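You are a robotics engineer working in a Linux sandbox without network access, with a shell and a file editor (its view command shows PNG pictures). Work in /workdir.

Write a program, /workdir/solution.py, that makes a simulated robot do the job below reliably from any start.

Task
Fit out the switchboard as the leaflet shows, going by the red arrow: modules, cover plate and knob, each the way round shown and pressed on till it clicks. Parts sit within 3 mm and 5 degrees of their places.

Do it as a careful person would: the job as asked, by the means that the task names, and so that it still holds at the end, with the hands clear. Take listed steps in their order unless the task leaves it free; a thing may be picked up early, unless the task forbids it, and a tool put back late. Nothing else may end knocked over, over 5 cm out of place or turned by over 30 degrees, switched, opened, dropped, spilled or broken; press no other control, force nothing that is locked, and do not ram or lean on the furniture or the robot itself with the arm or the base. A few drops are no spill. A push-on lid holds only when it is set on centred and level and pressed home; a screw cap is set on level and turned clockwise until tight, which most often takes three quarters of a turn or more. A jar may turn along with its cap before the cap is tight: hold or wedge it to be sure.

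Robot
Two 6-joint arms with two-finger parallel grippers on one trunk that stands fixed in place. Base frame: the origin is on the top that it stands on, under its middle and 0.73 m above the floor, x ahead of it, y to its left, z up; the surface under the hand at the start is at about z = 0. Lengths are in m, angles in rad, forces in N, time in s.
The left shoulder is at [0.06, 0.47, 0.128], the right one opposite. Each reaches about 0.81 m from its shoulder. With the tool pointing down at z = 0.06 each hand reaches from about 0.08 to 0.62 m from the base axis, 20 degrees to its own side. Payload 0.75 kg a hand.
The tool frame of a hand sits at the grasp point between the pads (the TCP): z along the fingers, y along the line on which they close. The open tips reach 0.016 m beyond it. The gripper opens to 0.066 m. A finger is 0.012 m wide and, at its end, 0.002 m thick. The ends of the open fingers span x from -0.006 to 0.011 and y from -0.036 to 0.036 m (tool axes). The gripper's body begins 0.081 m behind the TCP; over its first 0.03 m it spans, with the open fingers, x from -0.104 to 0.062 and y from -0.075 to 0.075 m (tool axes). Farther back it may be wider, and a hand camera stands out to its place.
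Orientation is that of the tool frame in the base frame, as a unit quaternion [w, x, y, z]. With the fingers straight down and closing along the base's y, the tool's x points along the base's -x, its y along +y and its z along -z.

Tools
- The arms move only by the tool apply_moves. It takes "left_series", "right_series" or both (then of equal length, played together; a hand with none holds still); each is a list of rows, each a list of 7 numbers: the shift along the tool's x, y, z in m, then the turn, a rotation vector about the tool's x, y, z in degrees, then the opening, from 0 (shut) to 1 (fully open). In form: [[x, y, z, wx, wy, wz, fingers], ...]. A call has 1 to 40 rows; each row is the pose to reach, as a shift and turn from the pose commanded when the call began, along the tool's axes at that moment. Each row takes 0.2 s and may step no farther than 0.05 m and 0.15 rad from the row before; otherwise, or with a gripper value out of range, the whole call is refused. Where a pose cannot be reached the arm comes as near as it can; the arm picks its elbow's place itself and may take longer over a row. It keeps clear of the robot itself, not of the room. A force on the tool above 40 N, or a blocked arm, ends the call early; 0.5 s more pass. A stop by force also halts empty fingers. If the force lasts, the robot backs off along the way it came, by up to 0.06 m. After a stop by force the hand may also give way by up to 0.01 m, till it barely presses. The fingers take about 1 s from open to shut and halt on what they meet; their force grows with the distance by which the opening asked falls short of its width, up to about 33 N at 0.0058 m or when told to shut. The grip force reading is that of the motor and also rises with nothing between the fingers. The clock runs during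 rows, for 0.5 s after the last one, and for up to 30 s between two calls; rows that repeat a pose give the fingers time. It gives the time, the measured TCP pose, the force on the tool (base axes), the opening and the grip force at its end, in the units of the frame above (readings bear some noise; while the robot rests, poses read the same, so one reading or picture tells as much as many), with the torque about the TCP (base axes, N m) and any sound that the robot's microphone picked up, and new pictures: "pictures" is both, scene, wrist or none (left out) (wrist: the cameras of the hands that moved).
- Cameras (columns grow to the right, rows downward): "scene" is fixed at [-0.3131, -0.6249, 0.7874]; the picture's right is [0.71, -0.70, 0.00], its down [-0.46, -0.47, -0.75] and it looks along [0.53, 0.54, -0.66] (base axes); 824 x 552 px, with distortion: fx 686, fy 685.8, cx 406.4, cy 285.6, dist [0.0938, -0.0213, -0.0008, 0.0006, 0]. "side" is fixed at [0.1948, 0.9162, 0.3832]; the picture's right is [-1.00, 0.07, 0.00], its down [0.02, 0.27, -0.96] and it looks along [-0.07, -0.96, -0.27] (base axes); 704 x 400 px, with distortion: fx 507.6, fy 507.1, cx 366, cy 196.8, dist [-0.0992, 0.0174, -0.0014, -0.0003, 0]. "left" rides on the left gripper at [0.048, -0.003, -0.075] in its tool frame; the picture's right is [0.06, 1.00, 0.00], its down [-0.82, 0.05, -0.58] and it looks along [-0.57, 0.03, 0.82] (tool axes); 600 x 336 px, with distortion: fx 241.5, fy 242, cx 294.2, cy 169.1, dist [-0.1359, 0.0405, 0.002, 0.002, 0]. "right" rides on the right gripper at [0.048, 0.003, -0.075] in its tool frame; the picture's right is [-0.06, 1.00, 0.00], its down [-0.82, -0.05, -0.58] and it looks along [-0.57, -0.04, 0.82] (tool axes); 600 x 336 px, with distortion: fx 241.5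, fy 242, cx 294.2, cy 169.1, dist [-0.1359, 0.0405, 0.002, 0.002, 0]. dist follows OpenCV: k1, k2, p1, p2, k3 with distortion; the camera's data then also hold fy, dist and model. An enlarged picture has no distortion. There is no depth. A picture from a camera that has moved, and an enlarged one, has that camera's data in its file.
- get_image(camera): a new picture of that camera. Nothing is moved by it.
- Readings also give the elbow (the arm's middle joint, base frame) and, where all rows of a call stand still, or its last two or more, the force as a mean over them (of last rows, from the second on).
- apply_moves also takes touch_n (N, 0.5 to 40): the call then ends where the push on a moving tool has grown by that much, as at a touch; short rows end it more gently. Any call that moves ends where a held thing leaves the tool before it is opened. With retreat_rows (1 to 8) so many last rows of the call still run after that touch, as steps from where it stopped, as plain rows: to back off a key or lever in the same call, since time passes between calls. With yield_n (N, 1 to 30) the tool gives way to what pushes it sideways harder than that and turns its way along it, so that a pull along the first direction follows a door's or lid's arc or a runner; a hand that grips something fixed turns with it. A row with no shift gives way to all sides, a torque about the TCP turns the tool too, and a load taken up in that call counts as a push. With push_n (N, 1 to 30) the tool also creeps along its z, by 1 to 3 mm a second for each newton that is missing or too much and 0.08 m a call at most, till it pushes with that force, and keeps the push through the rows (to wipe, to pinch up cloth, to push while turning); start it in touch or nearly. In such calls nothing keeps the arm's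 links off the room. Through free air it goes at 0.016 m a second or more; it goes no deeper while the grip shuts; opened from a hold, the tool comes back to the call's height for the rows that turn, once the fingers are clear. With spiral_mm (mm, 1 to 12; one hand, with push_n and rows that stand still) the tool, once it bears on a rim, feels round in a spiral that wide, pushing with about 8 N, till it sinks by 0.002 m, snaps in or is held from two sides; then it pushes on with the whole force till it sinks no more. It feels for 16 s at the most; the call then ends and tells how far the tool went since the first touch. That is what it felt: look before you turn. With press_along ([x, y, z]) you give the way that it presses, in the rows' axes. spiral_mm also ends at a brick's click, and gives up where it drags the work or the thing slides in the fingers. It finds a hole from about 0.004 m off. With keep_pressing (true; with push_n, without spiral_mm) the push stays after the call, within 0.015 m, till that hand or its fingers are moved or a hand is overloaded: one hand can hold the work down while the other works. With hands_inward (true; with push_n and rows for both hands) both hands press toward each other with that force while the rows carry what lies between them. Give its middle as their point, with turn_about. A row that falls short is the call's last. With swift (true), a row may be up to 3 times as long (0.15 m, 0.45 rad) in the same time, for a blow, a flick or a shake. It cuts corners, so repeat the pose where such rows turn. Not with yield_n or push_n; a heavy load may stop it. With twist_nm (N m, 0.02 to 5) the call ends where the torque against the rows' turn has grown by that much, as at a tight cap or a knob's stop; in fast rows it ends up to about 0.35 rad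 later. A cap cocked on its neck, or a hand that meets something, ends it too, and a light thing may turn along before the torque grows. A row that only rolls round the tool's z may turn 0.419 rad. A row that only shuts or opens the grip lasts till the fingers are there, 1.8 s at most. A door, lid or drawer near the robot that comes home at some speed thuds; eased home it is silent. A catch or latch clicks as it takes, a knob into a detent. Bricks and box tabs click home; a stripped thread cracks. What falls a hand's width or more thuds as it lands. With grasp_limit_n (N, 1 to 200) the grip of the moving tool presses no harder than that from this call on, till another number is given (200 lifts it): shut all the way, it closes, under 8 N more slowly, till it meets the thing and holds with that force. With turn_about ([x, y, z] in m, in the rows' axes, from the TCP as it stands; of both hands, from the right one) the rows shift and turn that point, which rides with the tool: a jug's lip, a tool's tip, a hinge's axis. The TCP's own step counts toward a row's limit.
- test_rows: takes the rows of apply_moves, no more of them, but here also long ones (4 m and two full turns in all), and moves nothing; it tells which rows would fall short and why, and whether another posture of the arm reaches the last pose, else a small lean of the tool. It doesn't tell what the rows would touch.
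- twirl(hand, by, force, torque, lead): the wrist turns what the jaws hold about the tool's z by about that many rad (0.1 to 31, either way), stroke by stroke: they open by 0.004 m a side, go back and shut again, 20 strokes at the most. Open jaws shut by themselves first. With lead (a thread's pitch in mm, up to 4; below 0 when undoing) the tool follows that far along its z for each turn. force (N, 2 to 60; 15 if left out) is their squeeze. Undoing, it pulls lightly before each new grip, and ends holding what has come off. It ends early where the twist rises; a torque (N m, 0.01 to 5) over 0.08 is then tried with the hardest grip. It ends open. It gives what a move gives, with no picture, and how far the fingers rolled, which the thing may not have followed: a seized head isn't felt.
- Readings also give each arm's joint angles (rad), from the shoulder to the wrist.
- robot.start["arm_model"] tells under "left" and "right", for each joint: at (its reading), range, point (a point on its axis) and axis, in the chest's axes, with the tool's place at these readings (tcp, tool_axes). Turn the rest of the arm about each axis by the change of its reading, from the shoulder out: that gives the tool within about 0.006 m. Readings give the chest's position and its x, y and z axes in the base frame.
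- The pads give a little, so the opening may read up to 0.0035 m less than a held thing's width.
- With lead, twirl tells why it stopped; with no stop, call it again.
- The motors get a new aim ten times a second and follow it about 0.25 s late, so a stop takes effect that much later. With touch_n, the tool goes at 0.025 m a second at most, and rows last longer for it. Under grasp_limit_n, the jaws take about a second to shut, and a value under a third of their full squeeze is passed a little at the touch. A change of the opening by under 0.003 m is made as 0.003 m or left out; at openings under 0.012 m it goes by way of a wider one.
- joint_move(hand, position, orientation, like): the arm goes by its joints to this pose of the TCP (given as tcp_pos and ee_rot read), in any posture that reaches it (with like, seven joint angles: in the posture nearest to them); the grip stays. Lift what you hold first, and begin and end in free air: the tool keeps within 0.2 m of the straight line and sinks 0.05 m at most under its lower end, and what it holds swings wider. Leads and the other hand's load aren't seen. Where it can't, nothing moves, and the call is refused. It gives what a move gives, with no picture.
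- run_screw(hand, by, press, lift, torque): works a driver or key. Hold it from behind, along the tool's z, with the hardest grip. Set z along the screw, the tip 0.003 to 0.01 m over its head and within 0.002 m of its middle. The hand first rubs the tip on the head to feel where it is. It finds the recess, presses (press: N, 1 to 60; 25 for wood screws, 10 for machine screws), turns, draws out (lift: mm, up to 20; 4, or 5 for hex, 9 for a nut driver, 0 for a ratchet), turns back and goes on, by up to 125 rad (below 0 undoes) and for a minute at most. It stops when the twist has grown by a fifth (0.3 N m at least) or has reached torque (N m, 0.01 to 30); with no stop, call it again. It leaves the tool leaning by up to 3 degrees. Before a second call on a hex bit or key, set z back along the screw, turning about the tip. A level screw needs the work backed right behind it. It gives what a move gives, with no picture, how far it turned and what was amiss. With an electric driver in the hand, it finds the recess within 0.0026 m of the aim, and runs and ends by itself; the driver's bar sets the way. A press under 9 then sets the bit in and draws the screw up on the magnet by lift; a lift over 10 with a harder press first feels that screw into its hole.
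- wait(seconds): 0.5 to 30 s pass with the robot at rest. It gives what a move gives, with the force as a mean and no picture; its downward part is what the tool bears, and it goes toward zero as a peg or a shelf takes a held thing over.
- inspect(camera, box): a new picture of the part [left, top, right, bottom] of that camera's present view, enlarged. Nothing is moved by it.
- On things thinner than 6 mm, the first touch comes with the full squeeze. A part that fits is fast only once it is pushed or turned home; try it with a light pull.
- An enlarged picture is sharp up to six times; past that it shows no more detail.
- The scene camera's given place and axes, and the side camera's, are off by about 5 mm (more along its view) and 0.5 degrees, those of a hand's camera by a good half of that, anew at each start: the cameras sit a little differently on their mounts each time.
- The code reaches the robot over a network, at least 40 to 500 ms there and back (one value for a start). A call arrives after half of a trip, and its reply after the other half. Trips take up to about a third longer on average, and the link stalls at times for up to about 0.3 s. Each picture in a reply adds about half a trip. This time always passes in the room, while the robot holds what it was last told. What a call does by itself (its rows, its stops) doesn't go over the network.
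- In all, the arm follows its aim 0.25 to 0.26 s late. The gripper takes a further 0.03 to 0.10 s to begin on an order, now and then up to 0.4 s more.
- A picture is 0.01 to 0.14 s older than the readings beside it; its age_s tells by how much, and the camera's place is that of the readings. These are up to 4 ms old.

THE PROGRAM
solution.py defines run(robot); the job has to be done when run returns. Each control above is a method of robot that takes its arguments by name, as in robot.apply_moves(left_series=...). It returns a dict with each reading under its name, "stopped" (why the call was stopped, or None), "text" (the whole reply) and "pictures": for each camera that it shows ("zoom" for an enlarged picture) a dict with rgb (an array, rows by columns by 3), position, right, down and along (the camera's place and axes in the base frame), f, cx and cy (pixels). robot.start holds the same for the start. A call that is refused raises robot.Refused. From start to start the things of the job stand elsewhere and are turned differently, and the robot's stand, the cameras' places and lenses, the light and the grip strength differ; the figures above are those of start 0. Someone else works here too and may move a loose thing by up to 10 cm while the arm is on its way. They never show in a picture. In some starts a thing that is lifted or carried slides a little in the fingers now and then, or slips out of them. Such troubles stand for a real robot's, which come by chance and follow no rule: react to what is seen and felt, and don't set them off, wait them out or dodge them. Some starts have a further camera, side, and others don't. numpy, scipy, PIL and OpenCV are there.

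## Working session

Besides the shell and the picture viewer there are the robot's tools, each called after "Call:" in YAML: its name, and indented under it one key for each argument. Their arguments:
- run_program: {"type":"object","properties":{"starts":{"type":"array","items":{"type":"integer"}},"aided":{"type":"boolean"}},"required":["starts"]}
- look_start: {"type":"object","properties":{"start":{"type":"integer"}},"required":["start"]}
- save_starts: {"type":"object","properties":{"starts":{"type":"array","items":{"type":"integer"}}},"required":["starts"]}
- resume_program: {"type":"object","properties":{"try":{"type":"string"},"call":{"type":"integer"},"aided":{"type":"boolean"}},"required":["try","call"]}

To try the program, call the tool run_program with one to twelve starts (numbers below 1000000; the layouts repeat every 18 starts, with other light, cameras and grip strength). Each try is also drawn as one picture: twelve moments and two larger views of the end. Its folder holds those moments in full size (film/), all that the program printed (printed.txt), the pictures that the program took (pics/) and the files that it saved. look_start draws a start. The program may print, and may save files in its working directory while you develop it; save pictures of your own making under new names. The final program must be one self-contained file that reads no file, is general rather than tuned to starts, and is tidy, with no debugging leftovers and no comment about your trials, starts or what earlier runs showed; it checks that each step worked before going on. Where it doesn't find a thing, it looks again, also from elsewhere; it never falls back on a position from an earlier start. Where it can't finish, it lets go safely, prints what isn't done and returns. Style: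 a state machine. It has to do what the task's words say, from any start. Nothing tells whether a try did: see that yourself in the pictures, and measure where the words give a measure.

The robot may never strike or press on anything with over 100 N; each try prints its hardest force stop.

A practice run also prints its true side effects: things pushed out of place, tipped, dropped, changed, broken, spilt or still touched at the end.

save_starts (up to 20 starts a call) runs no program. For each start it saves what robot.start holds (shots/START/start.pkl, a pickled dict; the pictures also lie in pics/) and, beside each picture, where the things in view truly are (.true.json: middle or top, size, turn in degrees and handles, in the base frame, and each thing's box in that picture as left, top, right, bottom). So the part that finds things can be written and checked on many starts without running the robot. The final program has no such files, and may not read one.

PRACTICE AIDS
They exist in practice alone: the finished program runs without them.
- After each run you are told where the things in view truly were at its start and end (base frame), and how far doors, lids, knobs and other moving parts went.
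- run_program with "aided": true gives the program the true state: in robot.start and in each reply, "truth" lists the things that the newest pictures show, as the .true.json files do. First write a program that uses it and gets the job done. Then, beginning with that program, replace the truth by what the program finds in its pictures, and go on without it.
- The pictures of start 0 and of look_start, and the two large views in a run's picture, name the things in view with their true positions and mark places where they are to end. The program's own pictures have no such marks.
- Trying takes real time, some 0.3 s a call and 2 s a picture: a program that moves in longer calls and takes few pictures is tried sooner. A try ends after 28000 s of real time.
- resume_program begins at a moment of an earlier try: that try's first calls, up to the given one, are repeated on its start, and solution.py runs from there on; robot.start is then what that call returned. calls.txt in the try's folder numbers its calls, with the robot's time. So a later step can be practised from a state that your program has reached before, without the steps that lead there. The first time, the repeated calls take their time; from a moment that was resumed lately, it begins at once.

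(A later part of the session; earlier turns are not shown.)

```bash
cd /workdir; cat src/e_arm.py src/g_plan.py
```

```text
# --------------------------------------------------------------------- arm

JOINTS = [0, 1, 3, 4, 5, 6]
TIP = shift(3 * MM, 0, 16.5 * MM)
DOWN = np.diag([-1.0, 1.0, -1.0])
FULL_WIDTH = 66 * MM
JOINT_STIFFNESS = np.array([54.0, 330, 285, 12.5, 46, 12.5])
RUN_UP = np.array([0.02, 0, 0, -0.044, 0, 0.03])


class Trouble(Exception):
    """A step did not go as planned."""


class BaseLost(Trouble):
    """The base is not where it was."""


class Listener:
    """The robot's controls, with a count of the sounds that their replies tell of."""

    def __init__(self, robot):
        self.robot, self.start, self.heard = robot, robot.start, Counter()

    def __getattr__(self, name):
        def control(**arguments):
            reply = getattr(self.robot, name)(**arguments)
            for line in reply["text"].splitlines():
                if line.startswith("heard"):
                    self.heard.update(re.findall("[a-z]+", line))
            return reply
        return control

    @property
    def clicks(self):
        return self.heard["snap"]

    @property
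    def pops(self):
        return self.heard["pop"]


class Arm:
    """One arm with its camera. Poses are those of the point between the fingertips, in the tool's axes.

    The joints rest beside their order by a sag and by their friction, and the hand lies beside its
    reading by an error. Both are learnt on the way.
    """

    def __init__(self, robot, side):
        self.robot, self.side = robot, side
        model = robot.start["arm_model"][side]
        chest = pose(np.transpose(robot.start["chest axes"]), robot.start["chest position"])
        self.zero = np.array(model["at"])[JOINTS]
        self.limits = np.array(model["range"])[JOINTS]
        self.pivots = move(chest, model["point"])[JOINTS]
        self.axes = unit(np.array(model["axis"])[JOINTS]) @ chest[:3, :3].T
        self.zero_pose = chest @ pose(Rotation.from_matrix(np.transpose(model["tool_axes"])).as_matrix(),
                                      model["tcp"]) @ TIP
        self.error, self.sag = np.zeros(6), np.zeros(6)
        self.take(robot.start)
        self.order = self.joints
        self.opening = self.width
        self.lens = Picture(robot.start["pictures"][side])
        self.mount = self.read_mount = inv(self.lens.read_pose) @ self.read_pose

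    def forward(self, joints):
        """The hand's pose at these joint angles, and its Jacobian."""
        T, axes, pivots = np.eye(4), [], []
        for axis, pivot, angle in zip(self.axes, self.pivots, joints - self.zero):
            axes.append(T[:3, :3] @ axis)
            pivots.append(move(T, pivot))
            turn = rot(axis * angle)
            T = T @ pose(turn, pivot - turn @ pivot)
        T = T @ self.zero_pose
        return T, np.r_[np.cross(axes, T[:3, 3] - pivots).T, np.transpose(axes)]

    def solve(self, T, joints):
        for _ in range(40):
            here, jacobian = self.forward(joints)
            miss = gap(here, T)
            if np.abs(miss).max() < 1e-6:
                return joints
            step = np.linalg.solve(jacobian.T @ jacobian + 1e-7 * np.eye(6), jacobian.T @ miss)
            joints = joints + step * min(1, 0.5 / np.abs(step).max())
        return None

    def posture(self, T):
        """The joint angles that bring the hand to a pose, elbow up, or None if it is out of reach."""
        axes, (shoulder, elbow, wrist) = self.axes, self.pivots[[1, 2, 4]]
        motion = nudge(T, -self.error) @ inv(self.zero_pose)
        target, upper, fore = move(motion, wrist) - shoulder, elbow - shoulder, wrist - elbow
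        cosine = (target @ target - upper @ upper - fore @ fore) / (2 * norm(upper) * norm(fore))
        if abs(cosine) > 0.98:
            return None
        swing = angle_about(axes[0], wrist - shoulder, target)
        bend = np.arccos(cosine) - angle_about(axes[2], upper, fore)
        pitch = angle_about(axes[1], upper + rot(axes[2] * bend) @ fore, rot(axes[0] * -swing) @ target)
        rest = (rot(axes[0] * swing) @ rot(axes[1] * (pitch + bend))).T @ motion[:3, :3]
        nod = np.arccos(np.clip(axes[3] @ rest @ axes[5], -1, 1)) - angle_about(axes[4], axes[3], axes[5])
        twist = angle_about(axes[3], rot(axes[4] * nod) @ axes[5], rest @ axes[5])
        roll = angle_about(axes[5], axes[4], (rot(axes[3] * twist) @ rot(axes[4] * nod)).T @ rest @ axes[4])
        joints = wrap(self.zero + (swing, pitch, bend, twist, nod, roll))
        inside = (joints > self.limits[:, 0] + 0.06) & (joints < self.limits[:, 1] - 0.06)
        return joints if inside.all() and joints[4] > 0.25 and abs(joints[3]) < 1.7 else None

    def take(self, reply):
        """Keeps the readings of a reply."""
        def reading(name):
            return reply[f"{self.side}_{name}"]
        turn = Rotation.from_quat(np.roll(reading("ee_rot"), -1)).as_matrix()
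        self.read_pose = pose(turn, reading("tcp_pos")) @ TIP
        self.joints = self.solve(self.read_pose, np.array(reading("joint angles"))[JOINTS])
        self.width = reading("width")
        self.force = np.array(reply.get(f"{self.side}_mean force") or reading("ft_force"))
        self.reply = reply

    @property
    def pose(self):
        return nudge(self.read_pose, self.error)

    def friction(self, joints):
        """How far each joint trails its order on the move."""
        reach = norm((self.forward(joints)[0][:3, 3] - self.pivots[0])[:2])
        return np.array([2.7, 2 + 19 * reach, 6, 4, 3, 3]) * 1e-3

    def reach(self, T):
        joints = self.posture(T)
        if joints is None:
            raise Trouble("a pose is out of reach")
        return joints

    def path(self, start, end, shares):
        """Poses with the fingertips on a straight line, while the hand turns as the joints allow."""
        first, last = self.forward(start)[0][:3, 3], self.forward(end)[0][:3, 3]
        return [pose(self.forward(start + share * (end - start))[0][:3, :3], first + share * (last - first))
                for share in shares]

    def rows(self, path):
        origin, rows = TIP @ inv(self.forward(self.order)[0]), []
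        for T in path:
            step = origin @ T @ inv(TIP)
            rows.append([*step[:3, 3].tolist(), *np.degrees(rotvec(step[:3, :3])).tolist(),
                         float(np.clip(self.opening / FULL_WIDTH, 0, 1))])
        return {f"{self.side}_series": rows}

    def drive(self, order, speed=0.2, rest=1):
        """Brings the order to these joint angles."""
        start = self.order
        sketch = self.path(start, order, np.linspace(0, 1, 9))
        travel, turning = (8 * max(norm(gap(a, b)[part]) for a, b in zip(sketch, sketch[1:]))
                           for part in (slice(3), slice(3, 6)))
        count = int(1.25 * max(travel / (0.2 * speed), turning / 0.135, (travel + 0.02 * turning) / 0.045)) + 1
        shares = np.arange(1, count + 1) / count
        shares = np.r_[shares - 0.25 * np.sin(2 * np.pi * shares) / (2 * np.pi), np.ones(rest)]
        for at in range(0, len(shares), 30):
            part = shares[at:at + 30]
            path = self.path(start, order, part)
            self.take(self.robot.apply_moves(**self.rows(path)))
            if self.reply["stopped"]:
                self.order = self.joints
                raise Trouble(self.reply["stopped"])
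            self.order = self.solve(path[-1], start + part[-1] * (order - start))

    def go(self, T, speed=0.2, rest=1, learn=True):
        """A move through free air; without learn it may end in a touch."""
        joints, before = self.reach(T), self.joints
        friction = self.friction(joints)
        self.drive(joints + self.sag + friction * np.tanh((joints - before) / 0.002), speed, rest)
        if learn:
            travel, lag = self.joints - before, self.order - self.joints
            self.sag = np.where(np.abs(travel) > 0.003, 0.3 * self.sag + 0.7 * (lag - friction * np.sign(travel)),
                                np.clip(self.sag, lag - 1.3 * friction, lag + 1.3 * friction))

    def settle(self, T, tolerance, speed=0.05):
        """Goes to a pose, and corrects a few times until the fingertips are that near to it."""
        for _ in range(4):
            self.go(T, speed)
            if norm(gap(self.pose, T)[:3]) < tolerance:
                break

    def lead(self, T):
        """The joints at a pose, and by how much their friction holds them back as the hand comes down to it."""
        joints = self.reach(T)
        way = np.where(RUN_UP == 0, np.sign(joints - self.reach(moved(T, 0.02 * EZ))), np.sign(RUN_UP))
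        return joints, self.friction(joints) * way

    def descend(self, T, learn=0.0):
        """Comes straight down to a pose. Each joint takes the same run-up each time, so the move repeats."""
        joints, drag = self.lead(T)
        top = self.reach(moved(T, 34 * MM * EZ)) + self.sag
        self.drive(top + np.where(RUN_UP == 0, -drag, drag), 0.08, 0)
        self.drive(top - drag - RUN_UP, 0.1, 0)
        self.drive(self.reach(moved(T, 24 * MM * EZ)) + self.sag + drag, 0.03, 0)
        self.drive(joints + self.sag + drag, 0.03)
        self.sag = self.sag + learn * (joints - self.joints)

    def sink(self, T):
        """Goes on down to a pose, after descend."""
        joints, drag = self.lead(T)
        self.drive(joints + self.sag + drag, 0.02)

    def push(self, T, force):
        """Leans straight down on a pose with about that force."""
        joints, drag = self.lead(T)
        torques = -force * self.forward(joints)[1][2]
        self.drive(joints + self.sag + drag * (RUN_UP == 0) + torques / JOINT_STIFFNESS, 0.02, 2)

    def lift(self, height, speed=0.1):
        self.go(moved(self.pose, height * EZ), speed)

    def grip(self, opening):
        self.opening = opening
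        self.drive(self.order)

    def clears_robot(self, poses):
        """Whether the robot lets the hand go through these poses."""
        joints = [self.order] + [self.reach(T) for T in poses]
        path = [T for a, b in zip(joints, joints[1:]) for T in self.path(a, b, (0.25, 0.5, 0.75, 1))]
        return "fall short" not in self.robot.test_rows(**self.rows(path))["text"]

    def camera(self):
        return self.pose @ inv(self.mount)

    def look(self, points=None):
        """A picture from the hand, enlarged to just hold these points."""
        if points is None:
            data = self.robot.get_image(camera=self.side)["pictures"][self.side]
        else:
            data = enlarge(self.robot, self.side, self.lens, move(inv(self.camera()), points))
        picture = Picture(data)
        self.read_pose = picture.read_pose @ self.read_mount
        picture.pose = self.camera()
        hide_fingers(picture, self.mount, self.width)
        return picture

    def find_mount(self):
        """Finds where the open fingers lie before the camera."""
        shape = finger_shape(self.width)
        picture = Picture(enlarge(self.robot, self.side, self.lens, move(self.mount, shape.point)))
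        fit = Fit(picture, shape, self.mount, stiffness(3, 0.4), (5, 4, 3, 2, 1.5, 1, 0.6, 0.5))
        if fit.quality > 0.6:
            self.mount = fit.pose
        return fit.quality > 0.6


def enlarge(robot, camera, lens, points):
    """An enlarged picture that holds these points, given in the camera's frame."""
    uv = np.clip(lens.project(points), 0, lens.size)
    span = np.clip((np.ptp(uv, axis=0) / lens.size).max(), 1 / 7, 1) * lens.size
    corner = np.clip((uv.min(axis=0) + uv.max(axis=0) - span) / 2, 0, lens.size - span)
    return robot.inspect(camera=camera, box=[int(v) for v in (*corner, *(corner + span))])["pictures"]["zoom"]


def around(T, half):
    """The corners of a box about a pose; its half sizes are in mm."""
    return move(T, np.array(list(itertools.product((-1, 1), repeat=3))) * half * MM)


# ---------------------------------------------------------------- planning

@dataclass(eq=False)
class Part:
    kind: str
    pose: np.ndarray

    @property
    def shape(self):
        return SHAPES[self.kind]

    @property
    def middle(self):
        return move(self.pose, self.shape.middle)

    @property
    def ground(self):
        return move(self.pose, self.shape.point)[:, 2].min()


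@dataclass
class Move:
    """How to take a part (held is its pose in the hand) and where to bring it: to its seat or to the bench."""
    held: np.ndarray
    width: float
    opening: float
    goal: np.ndarray
    seats: bool


def box(T, low, high):
    """An obstacle; its corners are in mm."""
    return inv(T), np.multiply(low, MM), np.multiply(high, MM)


def part_box(part):
    return box(part.pose, part.shape.low / MM, part.shape.high / MM)


MAST = [box(np.eye(4), (-45, -45, 0), (45, 45, 42)), box(np.eye(4), (-32, -32, 0), (32, 32, 85)),
        box(shift(z=0.07) @ spin(EY, -11 * DEG), (-20, -20, 0), (20, 20, 600))]


@functools.lru_cache(64)
def hand_points(opening):
    """Points all over the fingers and the gripper."""
    half, points = opening / 2 / MM, []
    for height in (0, 5, 10, 16, 22, 30, 40, 50, 60, 72, 85):
        back, front, inner, outer = (np.interp(height, (0, 22, 50, 60), ends) for ends in (
            (-5, -13, -24, -35), (5, 10, 16, 28), (0, 2, 5, 6), (3, 12, 25, 42)))
        points += [(x, side * (half + y), -height)
                   for x in np.linspace(back, front, 3) for y in (inner, outer) for side in (-1, 1)]
    for height, back, front, side in ((97, -107, 59, 75), (127, -107, 59, 75), (165, -60, 50, 50), (220, -45, 45, 45)):
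        points += [(x, y, -height) for x in np.linspace(back, front, 9) for y in np.linspace(-side, side, 8)]
    points += [(x, y, -80) for x in (30, 62) for y in (-20, 0, 20)]
    return np.array(points) * MM


def room(hand, opening, obstacles, ground):
    """How clear the hand stays, in shares of what it may be off; that grows away from the fingertips."""
    points = hand_points(round(opening, 3))
    world = move(hand, points)
    distance = world[:, 2] - ground - 8 * MM * (points[:, 2] < -25 * MM)
    for back, low, high in obstacles:
        local = move(back, world)
        outside = local - np.minimum(np.maximum(local, low), high)
        distance = np.minimum(distance, np.sqrt(dots(outside, outside)))
    return float((distance / (3 * MM + 0.06 * np.sqrt(dots(points, points)))).min())


def pinches(kind):
    """The axis, middle and width (mm) of each way to pinch a part, and whether it can be seated so."""
    if kind == "plate":
        return [(EY, (0, 0, -5), 26.8, True), (EY, (0, 0, -3), 26.8, False)]
    if kind == "knob":
        return [(rot(EZ * angle * DEG) @ EY, (0, 0, -8.5), 26.8, True) for angle in range(0, 180, 30)] + [
            (EZ, (0, 0, -8), 16, False)]
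    width, _, height = (SHAPES[kind].high - SHAPES[kind].low) / MM
    return [(EY, (0, 0, -HEAD / 2), LENGTH, True), (EX, (0, 0, -HEAD / 2), width, False),
            (EY, (0, 0, -HEAD - BODY / 2), 35.9, False), (EX, (0, 0, -HEAD - BODY / 2), width - 4, False),
            (EZ, (12 * (kind == "regulator"), 0, -15), height - SHAFT * (kind == "regulator"), False)]


def grips(part):
    """The hand's pose, the width, the fitness for seating and a cost of each grip on a part."""
    depths = (0,) if part.kind in ("plate", "knob") else (4.5, 0) if upright(part.pose) else (1.5, -3)
    for (axis, middle, width, seats), side in itertools.product(pinches(part.kind), (1, -1)):
        closing = side * part.pose[:3, :3] @ axis
        if abs(closing[2]) > 0.72:
            continue
        down = unit(closing * closing[2] - EZ)
        frame = pose(np.column_stack([np.cross(closing, down), closing, down]),
                     move(part.pose, np.multiply(middle, MM)))
        for depth, lean in itertools.product(depths, (0, 10, -10, 20, -20, 30, -30, 37, -37, 44, -44, 50, -50)):
            hand = frame @ spin(EY, lean * DEG) @ shift(z=depth * MM)
            straight = hand[:3, 2] @ part.pose[:3, 2] < -np.cos(23 * DEG)
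            yield (hand, width * MM, seats and straight and depth == depths[0],
                   abs(lean) / 25 + 3 * abs(closing[2]) + (depth != depths[0]) * 2 + (not seats))


class Planner:
    """Finds the best way to seat a part or, failing that, to lay it on the bench so that it can be seated later.

    The bench is the free table in front of the arm.
    """

    def __init__(self, arm, seats, obstacles, table):
        self.arm, self.seats, self.obstacles, self.table = arm, seats, obstacles, table
        self.onward = {}

    def options(self, part, least):
        """The grips that the arm can make with room to spare, best first, as moves without a goal."""
        options = []
        for hand, width, seating, cost in grips(part):
            joints = self.arm.posture(hand)
            for play in (14, 8) if joints is not None and room(hand, width, [], self.table) > least else ():
                opening = min(width + play * MM, FULL_WIDTH)
                clear = room(hand, opening, self.obstacles, self.table)
                if clear > least:
                    options.append((cost + abs(joints[5]) / 4 - 5 * min(clear, 1.5) + 3 * (play < 14),
                                    Move(inv(hand) @ part.pose, width, opening, None, seating)))
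                    if clear > 1:
                        break
        return [option for _, option in sorted(options, key=lambda option: option[0])]

    def bench(self, part, grip, rest, slack):
        """A pose on the bench, that many degrees short of a rest, at which a part can be let go. None if there is none."""
        turned = plumbed(rest @ inv(grip.held), slack * DEG) @ grip.held
        if room(resting(part.shape, turned, np.zeros(3)) @ inv(grip.held), grip.opening, [], 0) < 0.9:
            return None
        outward = np.sign(self.arm.pivots[0, 1])
        for (x, y), yaw in itertools.product(((0.3, -0.03), (0.24, 0), (0.36, 0.04)), range(0, 360, 30)):
            place = np.r_[self.arm.pivots[0, :2] + (x, outward * y), self.table]
            goal, settled = (resting(part.shape, spin(EZ, yaw * DEG) @ T, place) for T in (turned, rest))
            hand = goal @ inv(grip.held)
            joints = self.arm.posture(hand)
            if joints is not None and abs(joints[5]) < 2.4 and room(
                    hand, grip.opening, self.obstacles, self.table) > 0.9 and self.leads_on(Part(part.kind, settled)):
                return goal
        return None

    def leads_on(self, part):
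        """Whether a part on the bench is upright or can be stood upright from there."""
        key = part.pose.round(3).tobytes()
        if key not in self.onward:
            self.onward[key] = upright(part.pose) or any(
                self.bench(part, grip, np.eye(4), 25 if part.kind == "knob" else 5) is not None
                for grip in self.options(part, 0.9))
        return self.onward[key]

    def set_aside(self, part, grips, allowed):
        """A move to the bench: upright if that can be, else on the part's side."""
        aims = [(0, 0), (0, 5), (0, 10)] + [(0, 25)] * (part.kind == "knob")
        if part.kind != "plate":
            aims += itertools.product((83, -83), (0, 12))
        for (angle, slack), grip in itertools.product(aims, grips):
            axis = grip.held[1, :3] if part.kind == "knob" and abs(grip.held[1, 2]) < 0.5 else EY
            goal = self.bench(part, grip, spin(axis, angle * DEG), slack)
            if goal is not None and allowed(grip):
                return Move(grip.held, grip.width, grip.opening, goal, False)
        return None

    def plan(self, part, allowed):
        grips = self.options(part, 0.3)
        for most_roll, grip, seat in itertools.product((2.0, 2.85), grips, self.seats):
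            joints = self.arm.posture(seat @ inv(grip.held)) if grip.seats else None
            if joints is not None and abs(joints[5]) < most_roll and allowed(grip):
                return Move(grip.held, grip.width, grip.opening, seat, True)
        return self.set_aside(part, grips, allowed)
```

```bash
cd /workdir; cat src/a_geometry.py src/d_parts.py src/f_search.py
```

```text
import functools
import itertools
import re
from collections import Counter
from dataclasses import dataclass

import cv2
import numpy as np
from scipy.ndimage import gaussian_filter1d
from scipy.spatial.transform import Rotation

MM = 1e-3
DEG = np.pi / 180
EX, EY, EZ = np.eye(3)


# ---------------------------------------------------------------- geometry

def rot(vector):
    return cv2.Rodrigues(np.asarray(vector, float))[0]


def rotvec(matrix):
    return Rotation.from_matrix(matrix).as_rotvec()


def pose(turn=None, place=(0, 0, 0)):
    T = np.eye(4)
    if turn is not None:
        T[:3, :3] = turn
    T[:3, 3] = place
    return T


def shift(x=0.0, y=0.0, z=0.0):
    return pose(place=(x, y, z))


def spin(axis, angle):
    return pose(rot(np.asarray(axis) * angle))


def inv(T):
    return pose(T[:3, :3].T, -T[:3, :3].T @ T[:3, 3])


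def move(T, points):
    return np.asarray(points) @ T[:3, :3].T + T[:3, 3]


def moved(T, by):
    """T shifted by a vector in the frame that it is given in."""
    return pose(T[:3, :3], T[:3, 3] + by)


def nudge(T, twist):
    """T shifted and turned about its own origin, along the outer frame's axes."""
    return pose(rot(twist[3:]) @ T[:3, :3], T[:3, 3] + twist[:3])


def gap(start, end):
    """The twist for which nudge(start, twist) is end."""
    return np.r_[end[:3, 3] - start[:3, 3], rotvec(end[:3, :3] @ start[:3, :3].T)]


def norm(vector):
    return float(np.linalg.norm(vector))


def unit(vectors):
    vectors = np.asarray(vectors, float)
    return vectors / np.maximum(np.linalg.norm(vectors, axis=-1, keepdims=True), 1e-12)


def dots(a, b):
    return np.einsum("...i,...i->...", a, b)


def wrap(angle):
    return (angle + np.pi) % (2 * np.pi) - np.pi


def heading(vector):
    return float(np.arctan2(vector[1], vector[0]))


def angle_about(axis, start, end):
    """The turn about an axis that brings one vector round to another."""
    return float(np.arctan2(np.linalg.det([axis, start, end]), start @ end - (axis @ start) * (axis @ end)))


def tilt(T):
    return float(np.arccos(np.clip(T[2, 2], -1, 1)))


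def level(T):
    return pose(rot(EZ * heading(T[:3, 0])), T[:3, 3])


def plumbed(hand, angle):
    """A hand's pose turned toward pointing straight down, by that angle at the most."""
    axis = np.cross(EZ, hand[:3, 2])
    return nudge(hand, np.r_[0, 0, 0, unit(axis) * min(angle, np.pi - tilt(hand))])


# ------------------------------------------------------------------- parts

PITCH, ROW, HEAD, BODY, LENGTH = 22.6, 37.0, 12.0, 18.0, 45.0
ROWS = ((ROW, (("switch", 1), ("switch", 1), ("switch", 1), ("switch", 1), ("regulator", 2))),
        (-ROW, (("indicator", 1), ("socket", 2), ("charger", 2), ("blank", 1))))
DECK_HEIGHT = 55.5
SHAFT = 11.0


def slots():
    """Kind, middle and width in pitches of each slot, in the leaflet's order."""
    for y, row in ROWS:
        x = -3 * PITCH
        for kind, width in row:
            yield kind, x + width * PITCH / 2, y, width
            x += width * PITCH


def base_shape():
    """The origin is the middle of the deck."""
    shape = Shape(4.0)
    shape.rectangle(0, 0, 160.3, 140.3, 0, +1, 1.0, "rim")
    shape.block(166.1, 146.1, -33.7, 0, 0.8, -1, 0.7, "box")
    shape.block(249.6, 209.4, -DECK_HEIGHT, -33.7, 2.3, 0, 0.5, "board")
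    for _, x, y, width in slots():
        shape.rectangle(x, y, width * PITCH - 3.25, 37.4, 0, +1, 1.0, "slot")
    arrow = ((-4.8, -25), (4.8, -25), (4.8, 0), (13.3, 0), (0, 25.2), (-13.3, 0), (-4.8, 0))
    shape.polygon([(x - 108, y, -33.6) for x, y in arrow], 0, 1.0, "arrow")
    for x in (-60, 60):
        shape.circle(x, 0, 3.4, 0.5, -1, 0.3, "screw")
    return shape.close()


def module_shape(kind):
    """The origin is the middle of the head's top face."""
    shape = Shape(2.0)
    width = PITCH * (2 if kind in ("regulator", "socket", "charger") else 1)
    shape.block(width - 0.62, LENGTH, -HEAD, 0, 1.0, 0 if kind in ("charger", "blank") else -1, 1.0, "head")
    shape.block(width - 4.65, 35.85, -HEAD - BODY, -HEAD, 0.3, 0, 0.7, "body", skip_top=True)
    neck = [np.array([i * (width - 4.65) / 2, j * 17.9, -HEAD]) for i, j in CORNERS]
    for start, end in zip(neck, np.roll(neck, -1, 0)):
        shape.line(start, end, EZ, unit(np.cross(end - start, EZ)), +1, 0.2 if kind == "charger" else 1.0, "neck")
    if kind == "switch":
        def on_rocker(x, y, lift=0.0):
            return x, y, 2.35 - 0.069 * y + lift
        shape.solid((-9.3, -19.7, 0), (9.3, 0, 2.3))
        shape.solid((-9.3, 0, 0), (9.3, 19.7, 1.0))
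        shape.polygon([on_rocker(9.35 * i, 19.8 * j) for i, j in CORNERS], -1, 0.2, "rocker")
        shape.polygon([on_rocker(5.92 * i, 14.08 + 2.95 * j, 0.2) for i, j in CORNERS], +1, 1.5, "mark")
    elif kind == "indicator":
        shape.block(14.8, 27.8, 0, 3.1, 1.4, 0, 1.0, "mark")
    elif kind == "socket":
        for x, y, radius in ((0, 12.55, 4.62), (-8.9, -9, 3.78), (8.9, -9, 3.78)):
            shape.circle(x, y, radius, 0.35, +1, 1.5, "mark")
    elif kind == "charger":
        for y in (-9, 9):
            shape.rectangle(0, y, 17.2, 8.2, 0.6, -1, 1.5, "mark")
    elif kind == "regulator":
        for i, j in itertools.product((-1, 1), repeat=2):
            shape.circle(16.05 * i, 9.4 * j, 1.38, 0.1, +1, 0.7, "dot")
        shape.polygon([(0, 15, 0.1), (3.4, 21.35, 0.1), (-3.4, 21.35, 0.1)], +1, 2.0, "mark")
        shape.solid((-3, -3, 0), (3, 3, SHAFT))
    return shape.close()


def plate_shape():
    """The origin is the middle of the top face. From close by, only its far end tells how far along it lies."""
    shape = Shape(3.0)
    shape.slides = (0, 4, -4, 8, -8, 12, -12, 16, -16)
    half_x, half_y = 68.5, 23.6
    frames = ((0, 92, 82, 1), (ROW, half_x, half_y, -1), (-ROW, half_x, half_y, -1))
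    for (y, width, length, outward), (z, face) in itertools.product(frames, ((0, EZ), (-10, -EZ))):
        corners = [np.array([i * width, y + j * length, z]) for i, j in CORNERS]
        for start, end in zip(corners, np.roll(corners, -1, 0)):
            out = outward * unit(np.cross(end - start, EZ))
            shape.line(start, end, out, face, 0, 1 + abs(out[0]), "edge", out, 0.6)
            if outward < 0 and z == 0 and out[0]:
                shape.line(start, end, EZ, out, 0, 0.7, "crease")
    for low, high in ((-82, -ROW - half_y), (half_y - ROW, ROW - half_y), (ROW + half_y, 82)):
        shape.solid((-91.7, low + 0.3, -9.7), (91.7, high - 0.3, -0.3))
    for low, high in ((-92, -half_x), (half_x, 92)):
        shape.solid((low + 0.3, -81.7, -9.7), (high - 0.3, 81.7, -0.3))
    return shape.close()


def knob_shape():
    """The origin is the middle of the top face."""
    shape = Shape(1.5)
    for angle in np.arange(56) * 2 * np.pi / 56:
        out = np.array([np.cos(angle), np.sin(angle), 0])
        for z, face in ((0, EZ), (-16, -EZ)):
            shape.add(13.4 * out + z * EZ, np.cross(EZ, out), out, face, +1, 1.0, "rim", out, 0.8)
    shape.rectangle(0, 7.3, 2.85, 11, 0.2, -1, 2.0, "mark")
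    for x, y in ((12.3, 5), (9.4, 9.4), (5, 12.3)):
        shape.solid((-x, -y, -15.7), (x, y, -0.3))
    return shape.close()


def leaflet_shape():
    """The origin is the middle of its foot."""
    shape = Shape(8.0)
    shape.polygon([(-210, 0, 0), (210, 0, 0), (210, 303, 0), (-210, 303, 0)], 0)
    return shape.close()


def finger_shape(width):
    """The origin is midway between the fingers' ends, the axes are the tool's."""
    shape = Shape(1.5)
    half = width / 2 / MM
    for k in (-1, 1):
        near, far = (4.93, k * (half - 0.07), 0), (-4.93, k * (half - 0.07), 0)
        shape.line(near, far, EZ, (1, 0, -1), +1)
        shape.line(far, (-17.64, k * (half + 3.48), -35), (-1, -k, 0), (1, 0, -1), +1)
        shape.line((4.93, k * (half + 1.89), 0), (9.34, k * (half + 11.51), -22), (1, k, 1), (1, 0, -1), +1)
    return shape.close()


def hide_fingers(picture, hand, width):
    """Marks the fingers as blind in a picture; hand is their pose in its camera's frame."""
    half = width / 2 / MM
    outlines = ([(-5, 0, 0), (5, 0, 0), (5, 2, 0), (15, 24, -50), (-30, 60, -70), (-30, 7, -70)],
                [(26, 5, -60), (26, 60, -60), (-30, 120, -70), (-30, 7, -70)])
    for k, outline in itertools.product((-1, 1), outlines):
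        corners = (np.array(outline, float) + half * EY) * [MM, k * MM, MM]
        points = np.concatenate([np.linspace(a, b, 8) for a, b in zip(corners, np.roll(corners, -1, 0))])
        cv2.fillPoly(picture.blind, [np.round(picture.project(move(hand, points))).astype(np.int32)], 1.0)
    size = 2 * int(2 + picture.focal[0] * 0.006) + 1
    picture.blind = cv2.dilate(picture.blind, np.ones((size, size), np.uint8))


MODULES = ("switch", "regulator", "indicator", "socket", "charger", "blank")
SHAPES = {kind: module_shape(kind) for kind in MODULES}
SHAPES.update(base=base_shape(), plate=plate_shape(), knob=knob_shape(), leaflet=leaflet_shape())


# ------------------------------------------------------------------ search

SETTLE = (3, 2, 1.5, 1, 0.7, 0.5)
LEAFLET_SLOPE = 61 * DEG
LOOKALIKES = dict(switch=2, regulator=4, socket=4, charger=4, knob=18, base=2)


def attitudes(kind, how):
    """The ways that a part may rest: "upright", "fallen" on something flat, or "anyhow"."""
    if how == "upright":
        tilts = [(0, 0)]
    elif kind == "plate":
        tilts = [(0, 0)] + [(angle, way) for angle in (10, 20, 30)[:1 if how == "fallen" else 3]
                            for way in range(0, 180, 45)]
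    elif kind == "knob":
        tilts = [(angle, 90) for angle in range(0, 181, 90 if how == "fallen" else 15)]
    elif how == "fallen":
        tilts = [(0, 0), (83, 90), (100, 90), (115, 90), (76, 0), (90, 0), (180, 0)]
    else:
        tilts = [(angle, way) for angle in (0, 20, 40, 60, 82, 100, 120, 140, 160, 180)
                 for way in np.linspace(0, 180, max(1, 2 * round(4 * np.sin(angle * DEG))), endpoint=False)]
    return [spin(rot(EZ * way * DEG) @ EX, angle * DEG) for angle, way in tilts]


def resting(shape, T, place):
    """The pose of a shape that is turned like T and rests on a place."""
    return moved(T, place - move(T, shape.middle) * [1, 1, 0] - EZ * move(T, shape.point)[:, 2].min())


def upright(T):
    return tilt(T) < 25 * DEG


def plausible(picture, kind, fit):
    """Whether a fit shows that kind of part, and that way round."""
    if fit.seen < 0.55 or fit.quality < 0.55:
        return False
    if kind in ("plate", "base"):
        return fit.quality > 0.62
    if not upright(picture.pose @ fit.pose):
        return fit.quality > 0.62 and shades_agree(picture, kind, fit.pose)
    if kind != "blank":
        return (fit.share("mark") or 0) > 0.55
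    top = move(fit.pose, np.mgrid[-7:8:2, -18:19:2, 0:1].reshape(3, -1).T * MM)
    colours = picture.colours(top)
    levels, tint = colours.mean(axis=1) + 10, colours.mean(axis=0) + 10
    return levels.min() > 0.68 * levels.max() and tint.min() > 0.7 * tint.max()


def shades_agree(picture, kind, T):
    """Whether a fallen part has a black body and, unless it is black all over, a lighter head."""
    shape, eye, levels = SHAPES[kind], inv(T)[:3, 3], []
    for low, high in shape.boxes[:2]:
        shares = np.mgrid[-1:2, -1:2, -1:2].reshape(3, -1).T
        shares = np.concatenate([np.where(axis, np.sign(eye - low), 0.6 * shares) for axis in np.eye(3)])
        points = (low + high) / 2 + shares * (high - low) / 2
        points = move(T, points[~hidden(eye, points, [] if kind == "knob" else shape.boxes)])
        if len(points) >= 5:
            levels.append(np.median(picture.colours(points), axis=0) + 10)
    if any(shade.min() < 0.55 * shade.max() for shade in levels):
        return False
    return kind in ("charger", "knob") or len(levels) < 2 or levels[0].mean() > 1.4 * levels[1].mean()


def search(picture, kind, place, half, rests, count=3, taken=(), others=()):
    """Quality and pose of such parts that rest within half of a place and not at the taken points, best first."""
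    shape, camera = SHAPES[kind], inv(picture.pose)
    step = 1.5 * MM if shape.reach < 0.05 else 3 * MM
    yaws = np.linspace(0, 2 * np.pi, 4 * max(8, int(0.5 * min(shape.reach, 0.11) / step)), endpoint=False)
    top = resting(shape, np.eye(4), place)[2, 3]
    plan = Plan(picture, shift(place[0], place[1], top), half + 1.6 * shape.reach, step)
    others = [(other, camera @ T) for other, T in others]
    taken = [move(camera, point) for point in taken]
    finds = [find for rest in rests for find in plan.sweep(
        shape, [camera @ resting(shape, spin(EZ, yaw) @ rest, place) for yaw in yaws], half, count, taken)]
    finds.sort(key=lambda find: -find[0])
    turns = np.linspace(0, 2 * np.pi, LOOKALIKES.get(kind, 1), endpoint=False)
    fits = []
    for _, T in finds[:count + len(rests) // 2]:
        loose = len(rests) > 1 or kind == "plate"
        hold = stiffness(8, 15) if loose else stiffness((8, 8, 4), 2, camera[:3, :3])
        fit = Fit(picture, shape, T, hold, (step / MM * 3,) * 2 * loose + SETTLE, others, 200)
        if fit.quality > 0.4:
            fits.append(max((Fit(picture, shape, fit.pose @ spin(EZ, turn), hold, SETTLE[2:], others, 200)
                             for turn in turns), key=lambda fit: fit.quality))
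    fits.sort(key=lambda fit: -fit.quality)
    return [(fit.quality, picture.pose @ fit.pose) for fit in fits if plausible(picture, kind, fit)]


def find_again(picture, shape, T, half, others=()):
    """The best fit of a shape that lies within half of its pose T, across the line of sight."""
    camera = inv(picture.pose)
    T, others = camera @ T, [(other, camera @ place) for other, place in others]
    hold = stiffness(6, 3)
    best = max((Fit(picture, shape, T @ shift(slide * MM), hold, SETTLE, others) for slide in shape.slides),
               key=lambda fit: fit.quality)
    if best.quality > 0.8 or not half:
        return best
    middle = move(T, shape.middle)
    facing = pose(rot(np.cross(EZ, unit(middle))), middle)
    step = 1.2 * MM if shape.reach < 0.05 else 2.5 * MM
    plan = Plan(picture, picture.pose @ facing, half + 1.6 * shape.reach, step)
    poses = [T @ spin(EZ, k * 2 * step / shape.reach) for k in range(-3, 4)]
    fits = [Fit(picture, shape, found, hold, SETTLE, others) for _, found in plan.sweep(shape, poses, half, 3)]
    return max([best] + fits, key=lambda fit: fit.quality)


def find_leaflet(picture, base):
    """The leaflet's pose; it stands behind the board and leans back. None if it is not seen."""
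    shape, camera = SHAPES["leaflet"], inv(picture.pose)
    feet = [base @ shift(0, y, -DECK_HEIGHT * MM) @ spin(EX, LEAFLET_SLOPE) for y in np.arange(0.12, 0.3, 0.02)]
    plan = Plan(picture, feet[len(feet) // 2], 0.55, 4 * MM)
    hold = stiffness((20, 20, 3), (1, 1, 3), camera[:3, :3])
    fits = [Fit(picture, shape, T, hold, (10, 7, 5, 4, 3))
            for foot in feet for _, T in plan.sweep(shape, [camera @ foot], 0.08, 1)]
    fits = [fit for fit in fits if fit.quality > 0.6]
    return picture.pose @ max(fits, key=lambda fit: fit.quality).pose if fits else None
```

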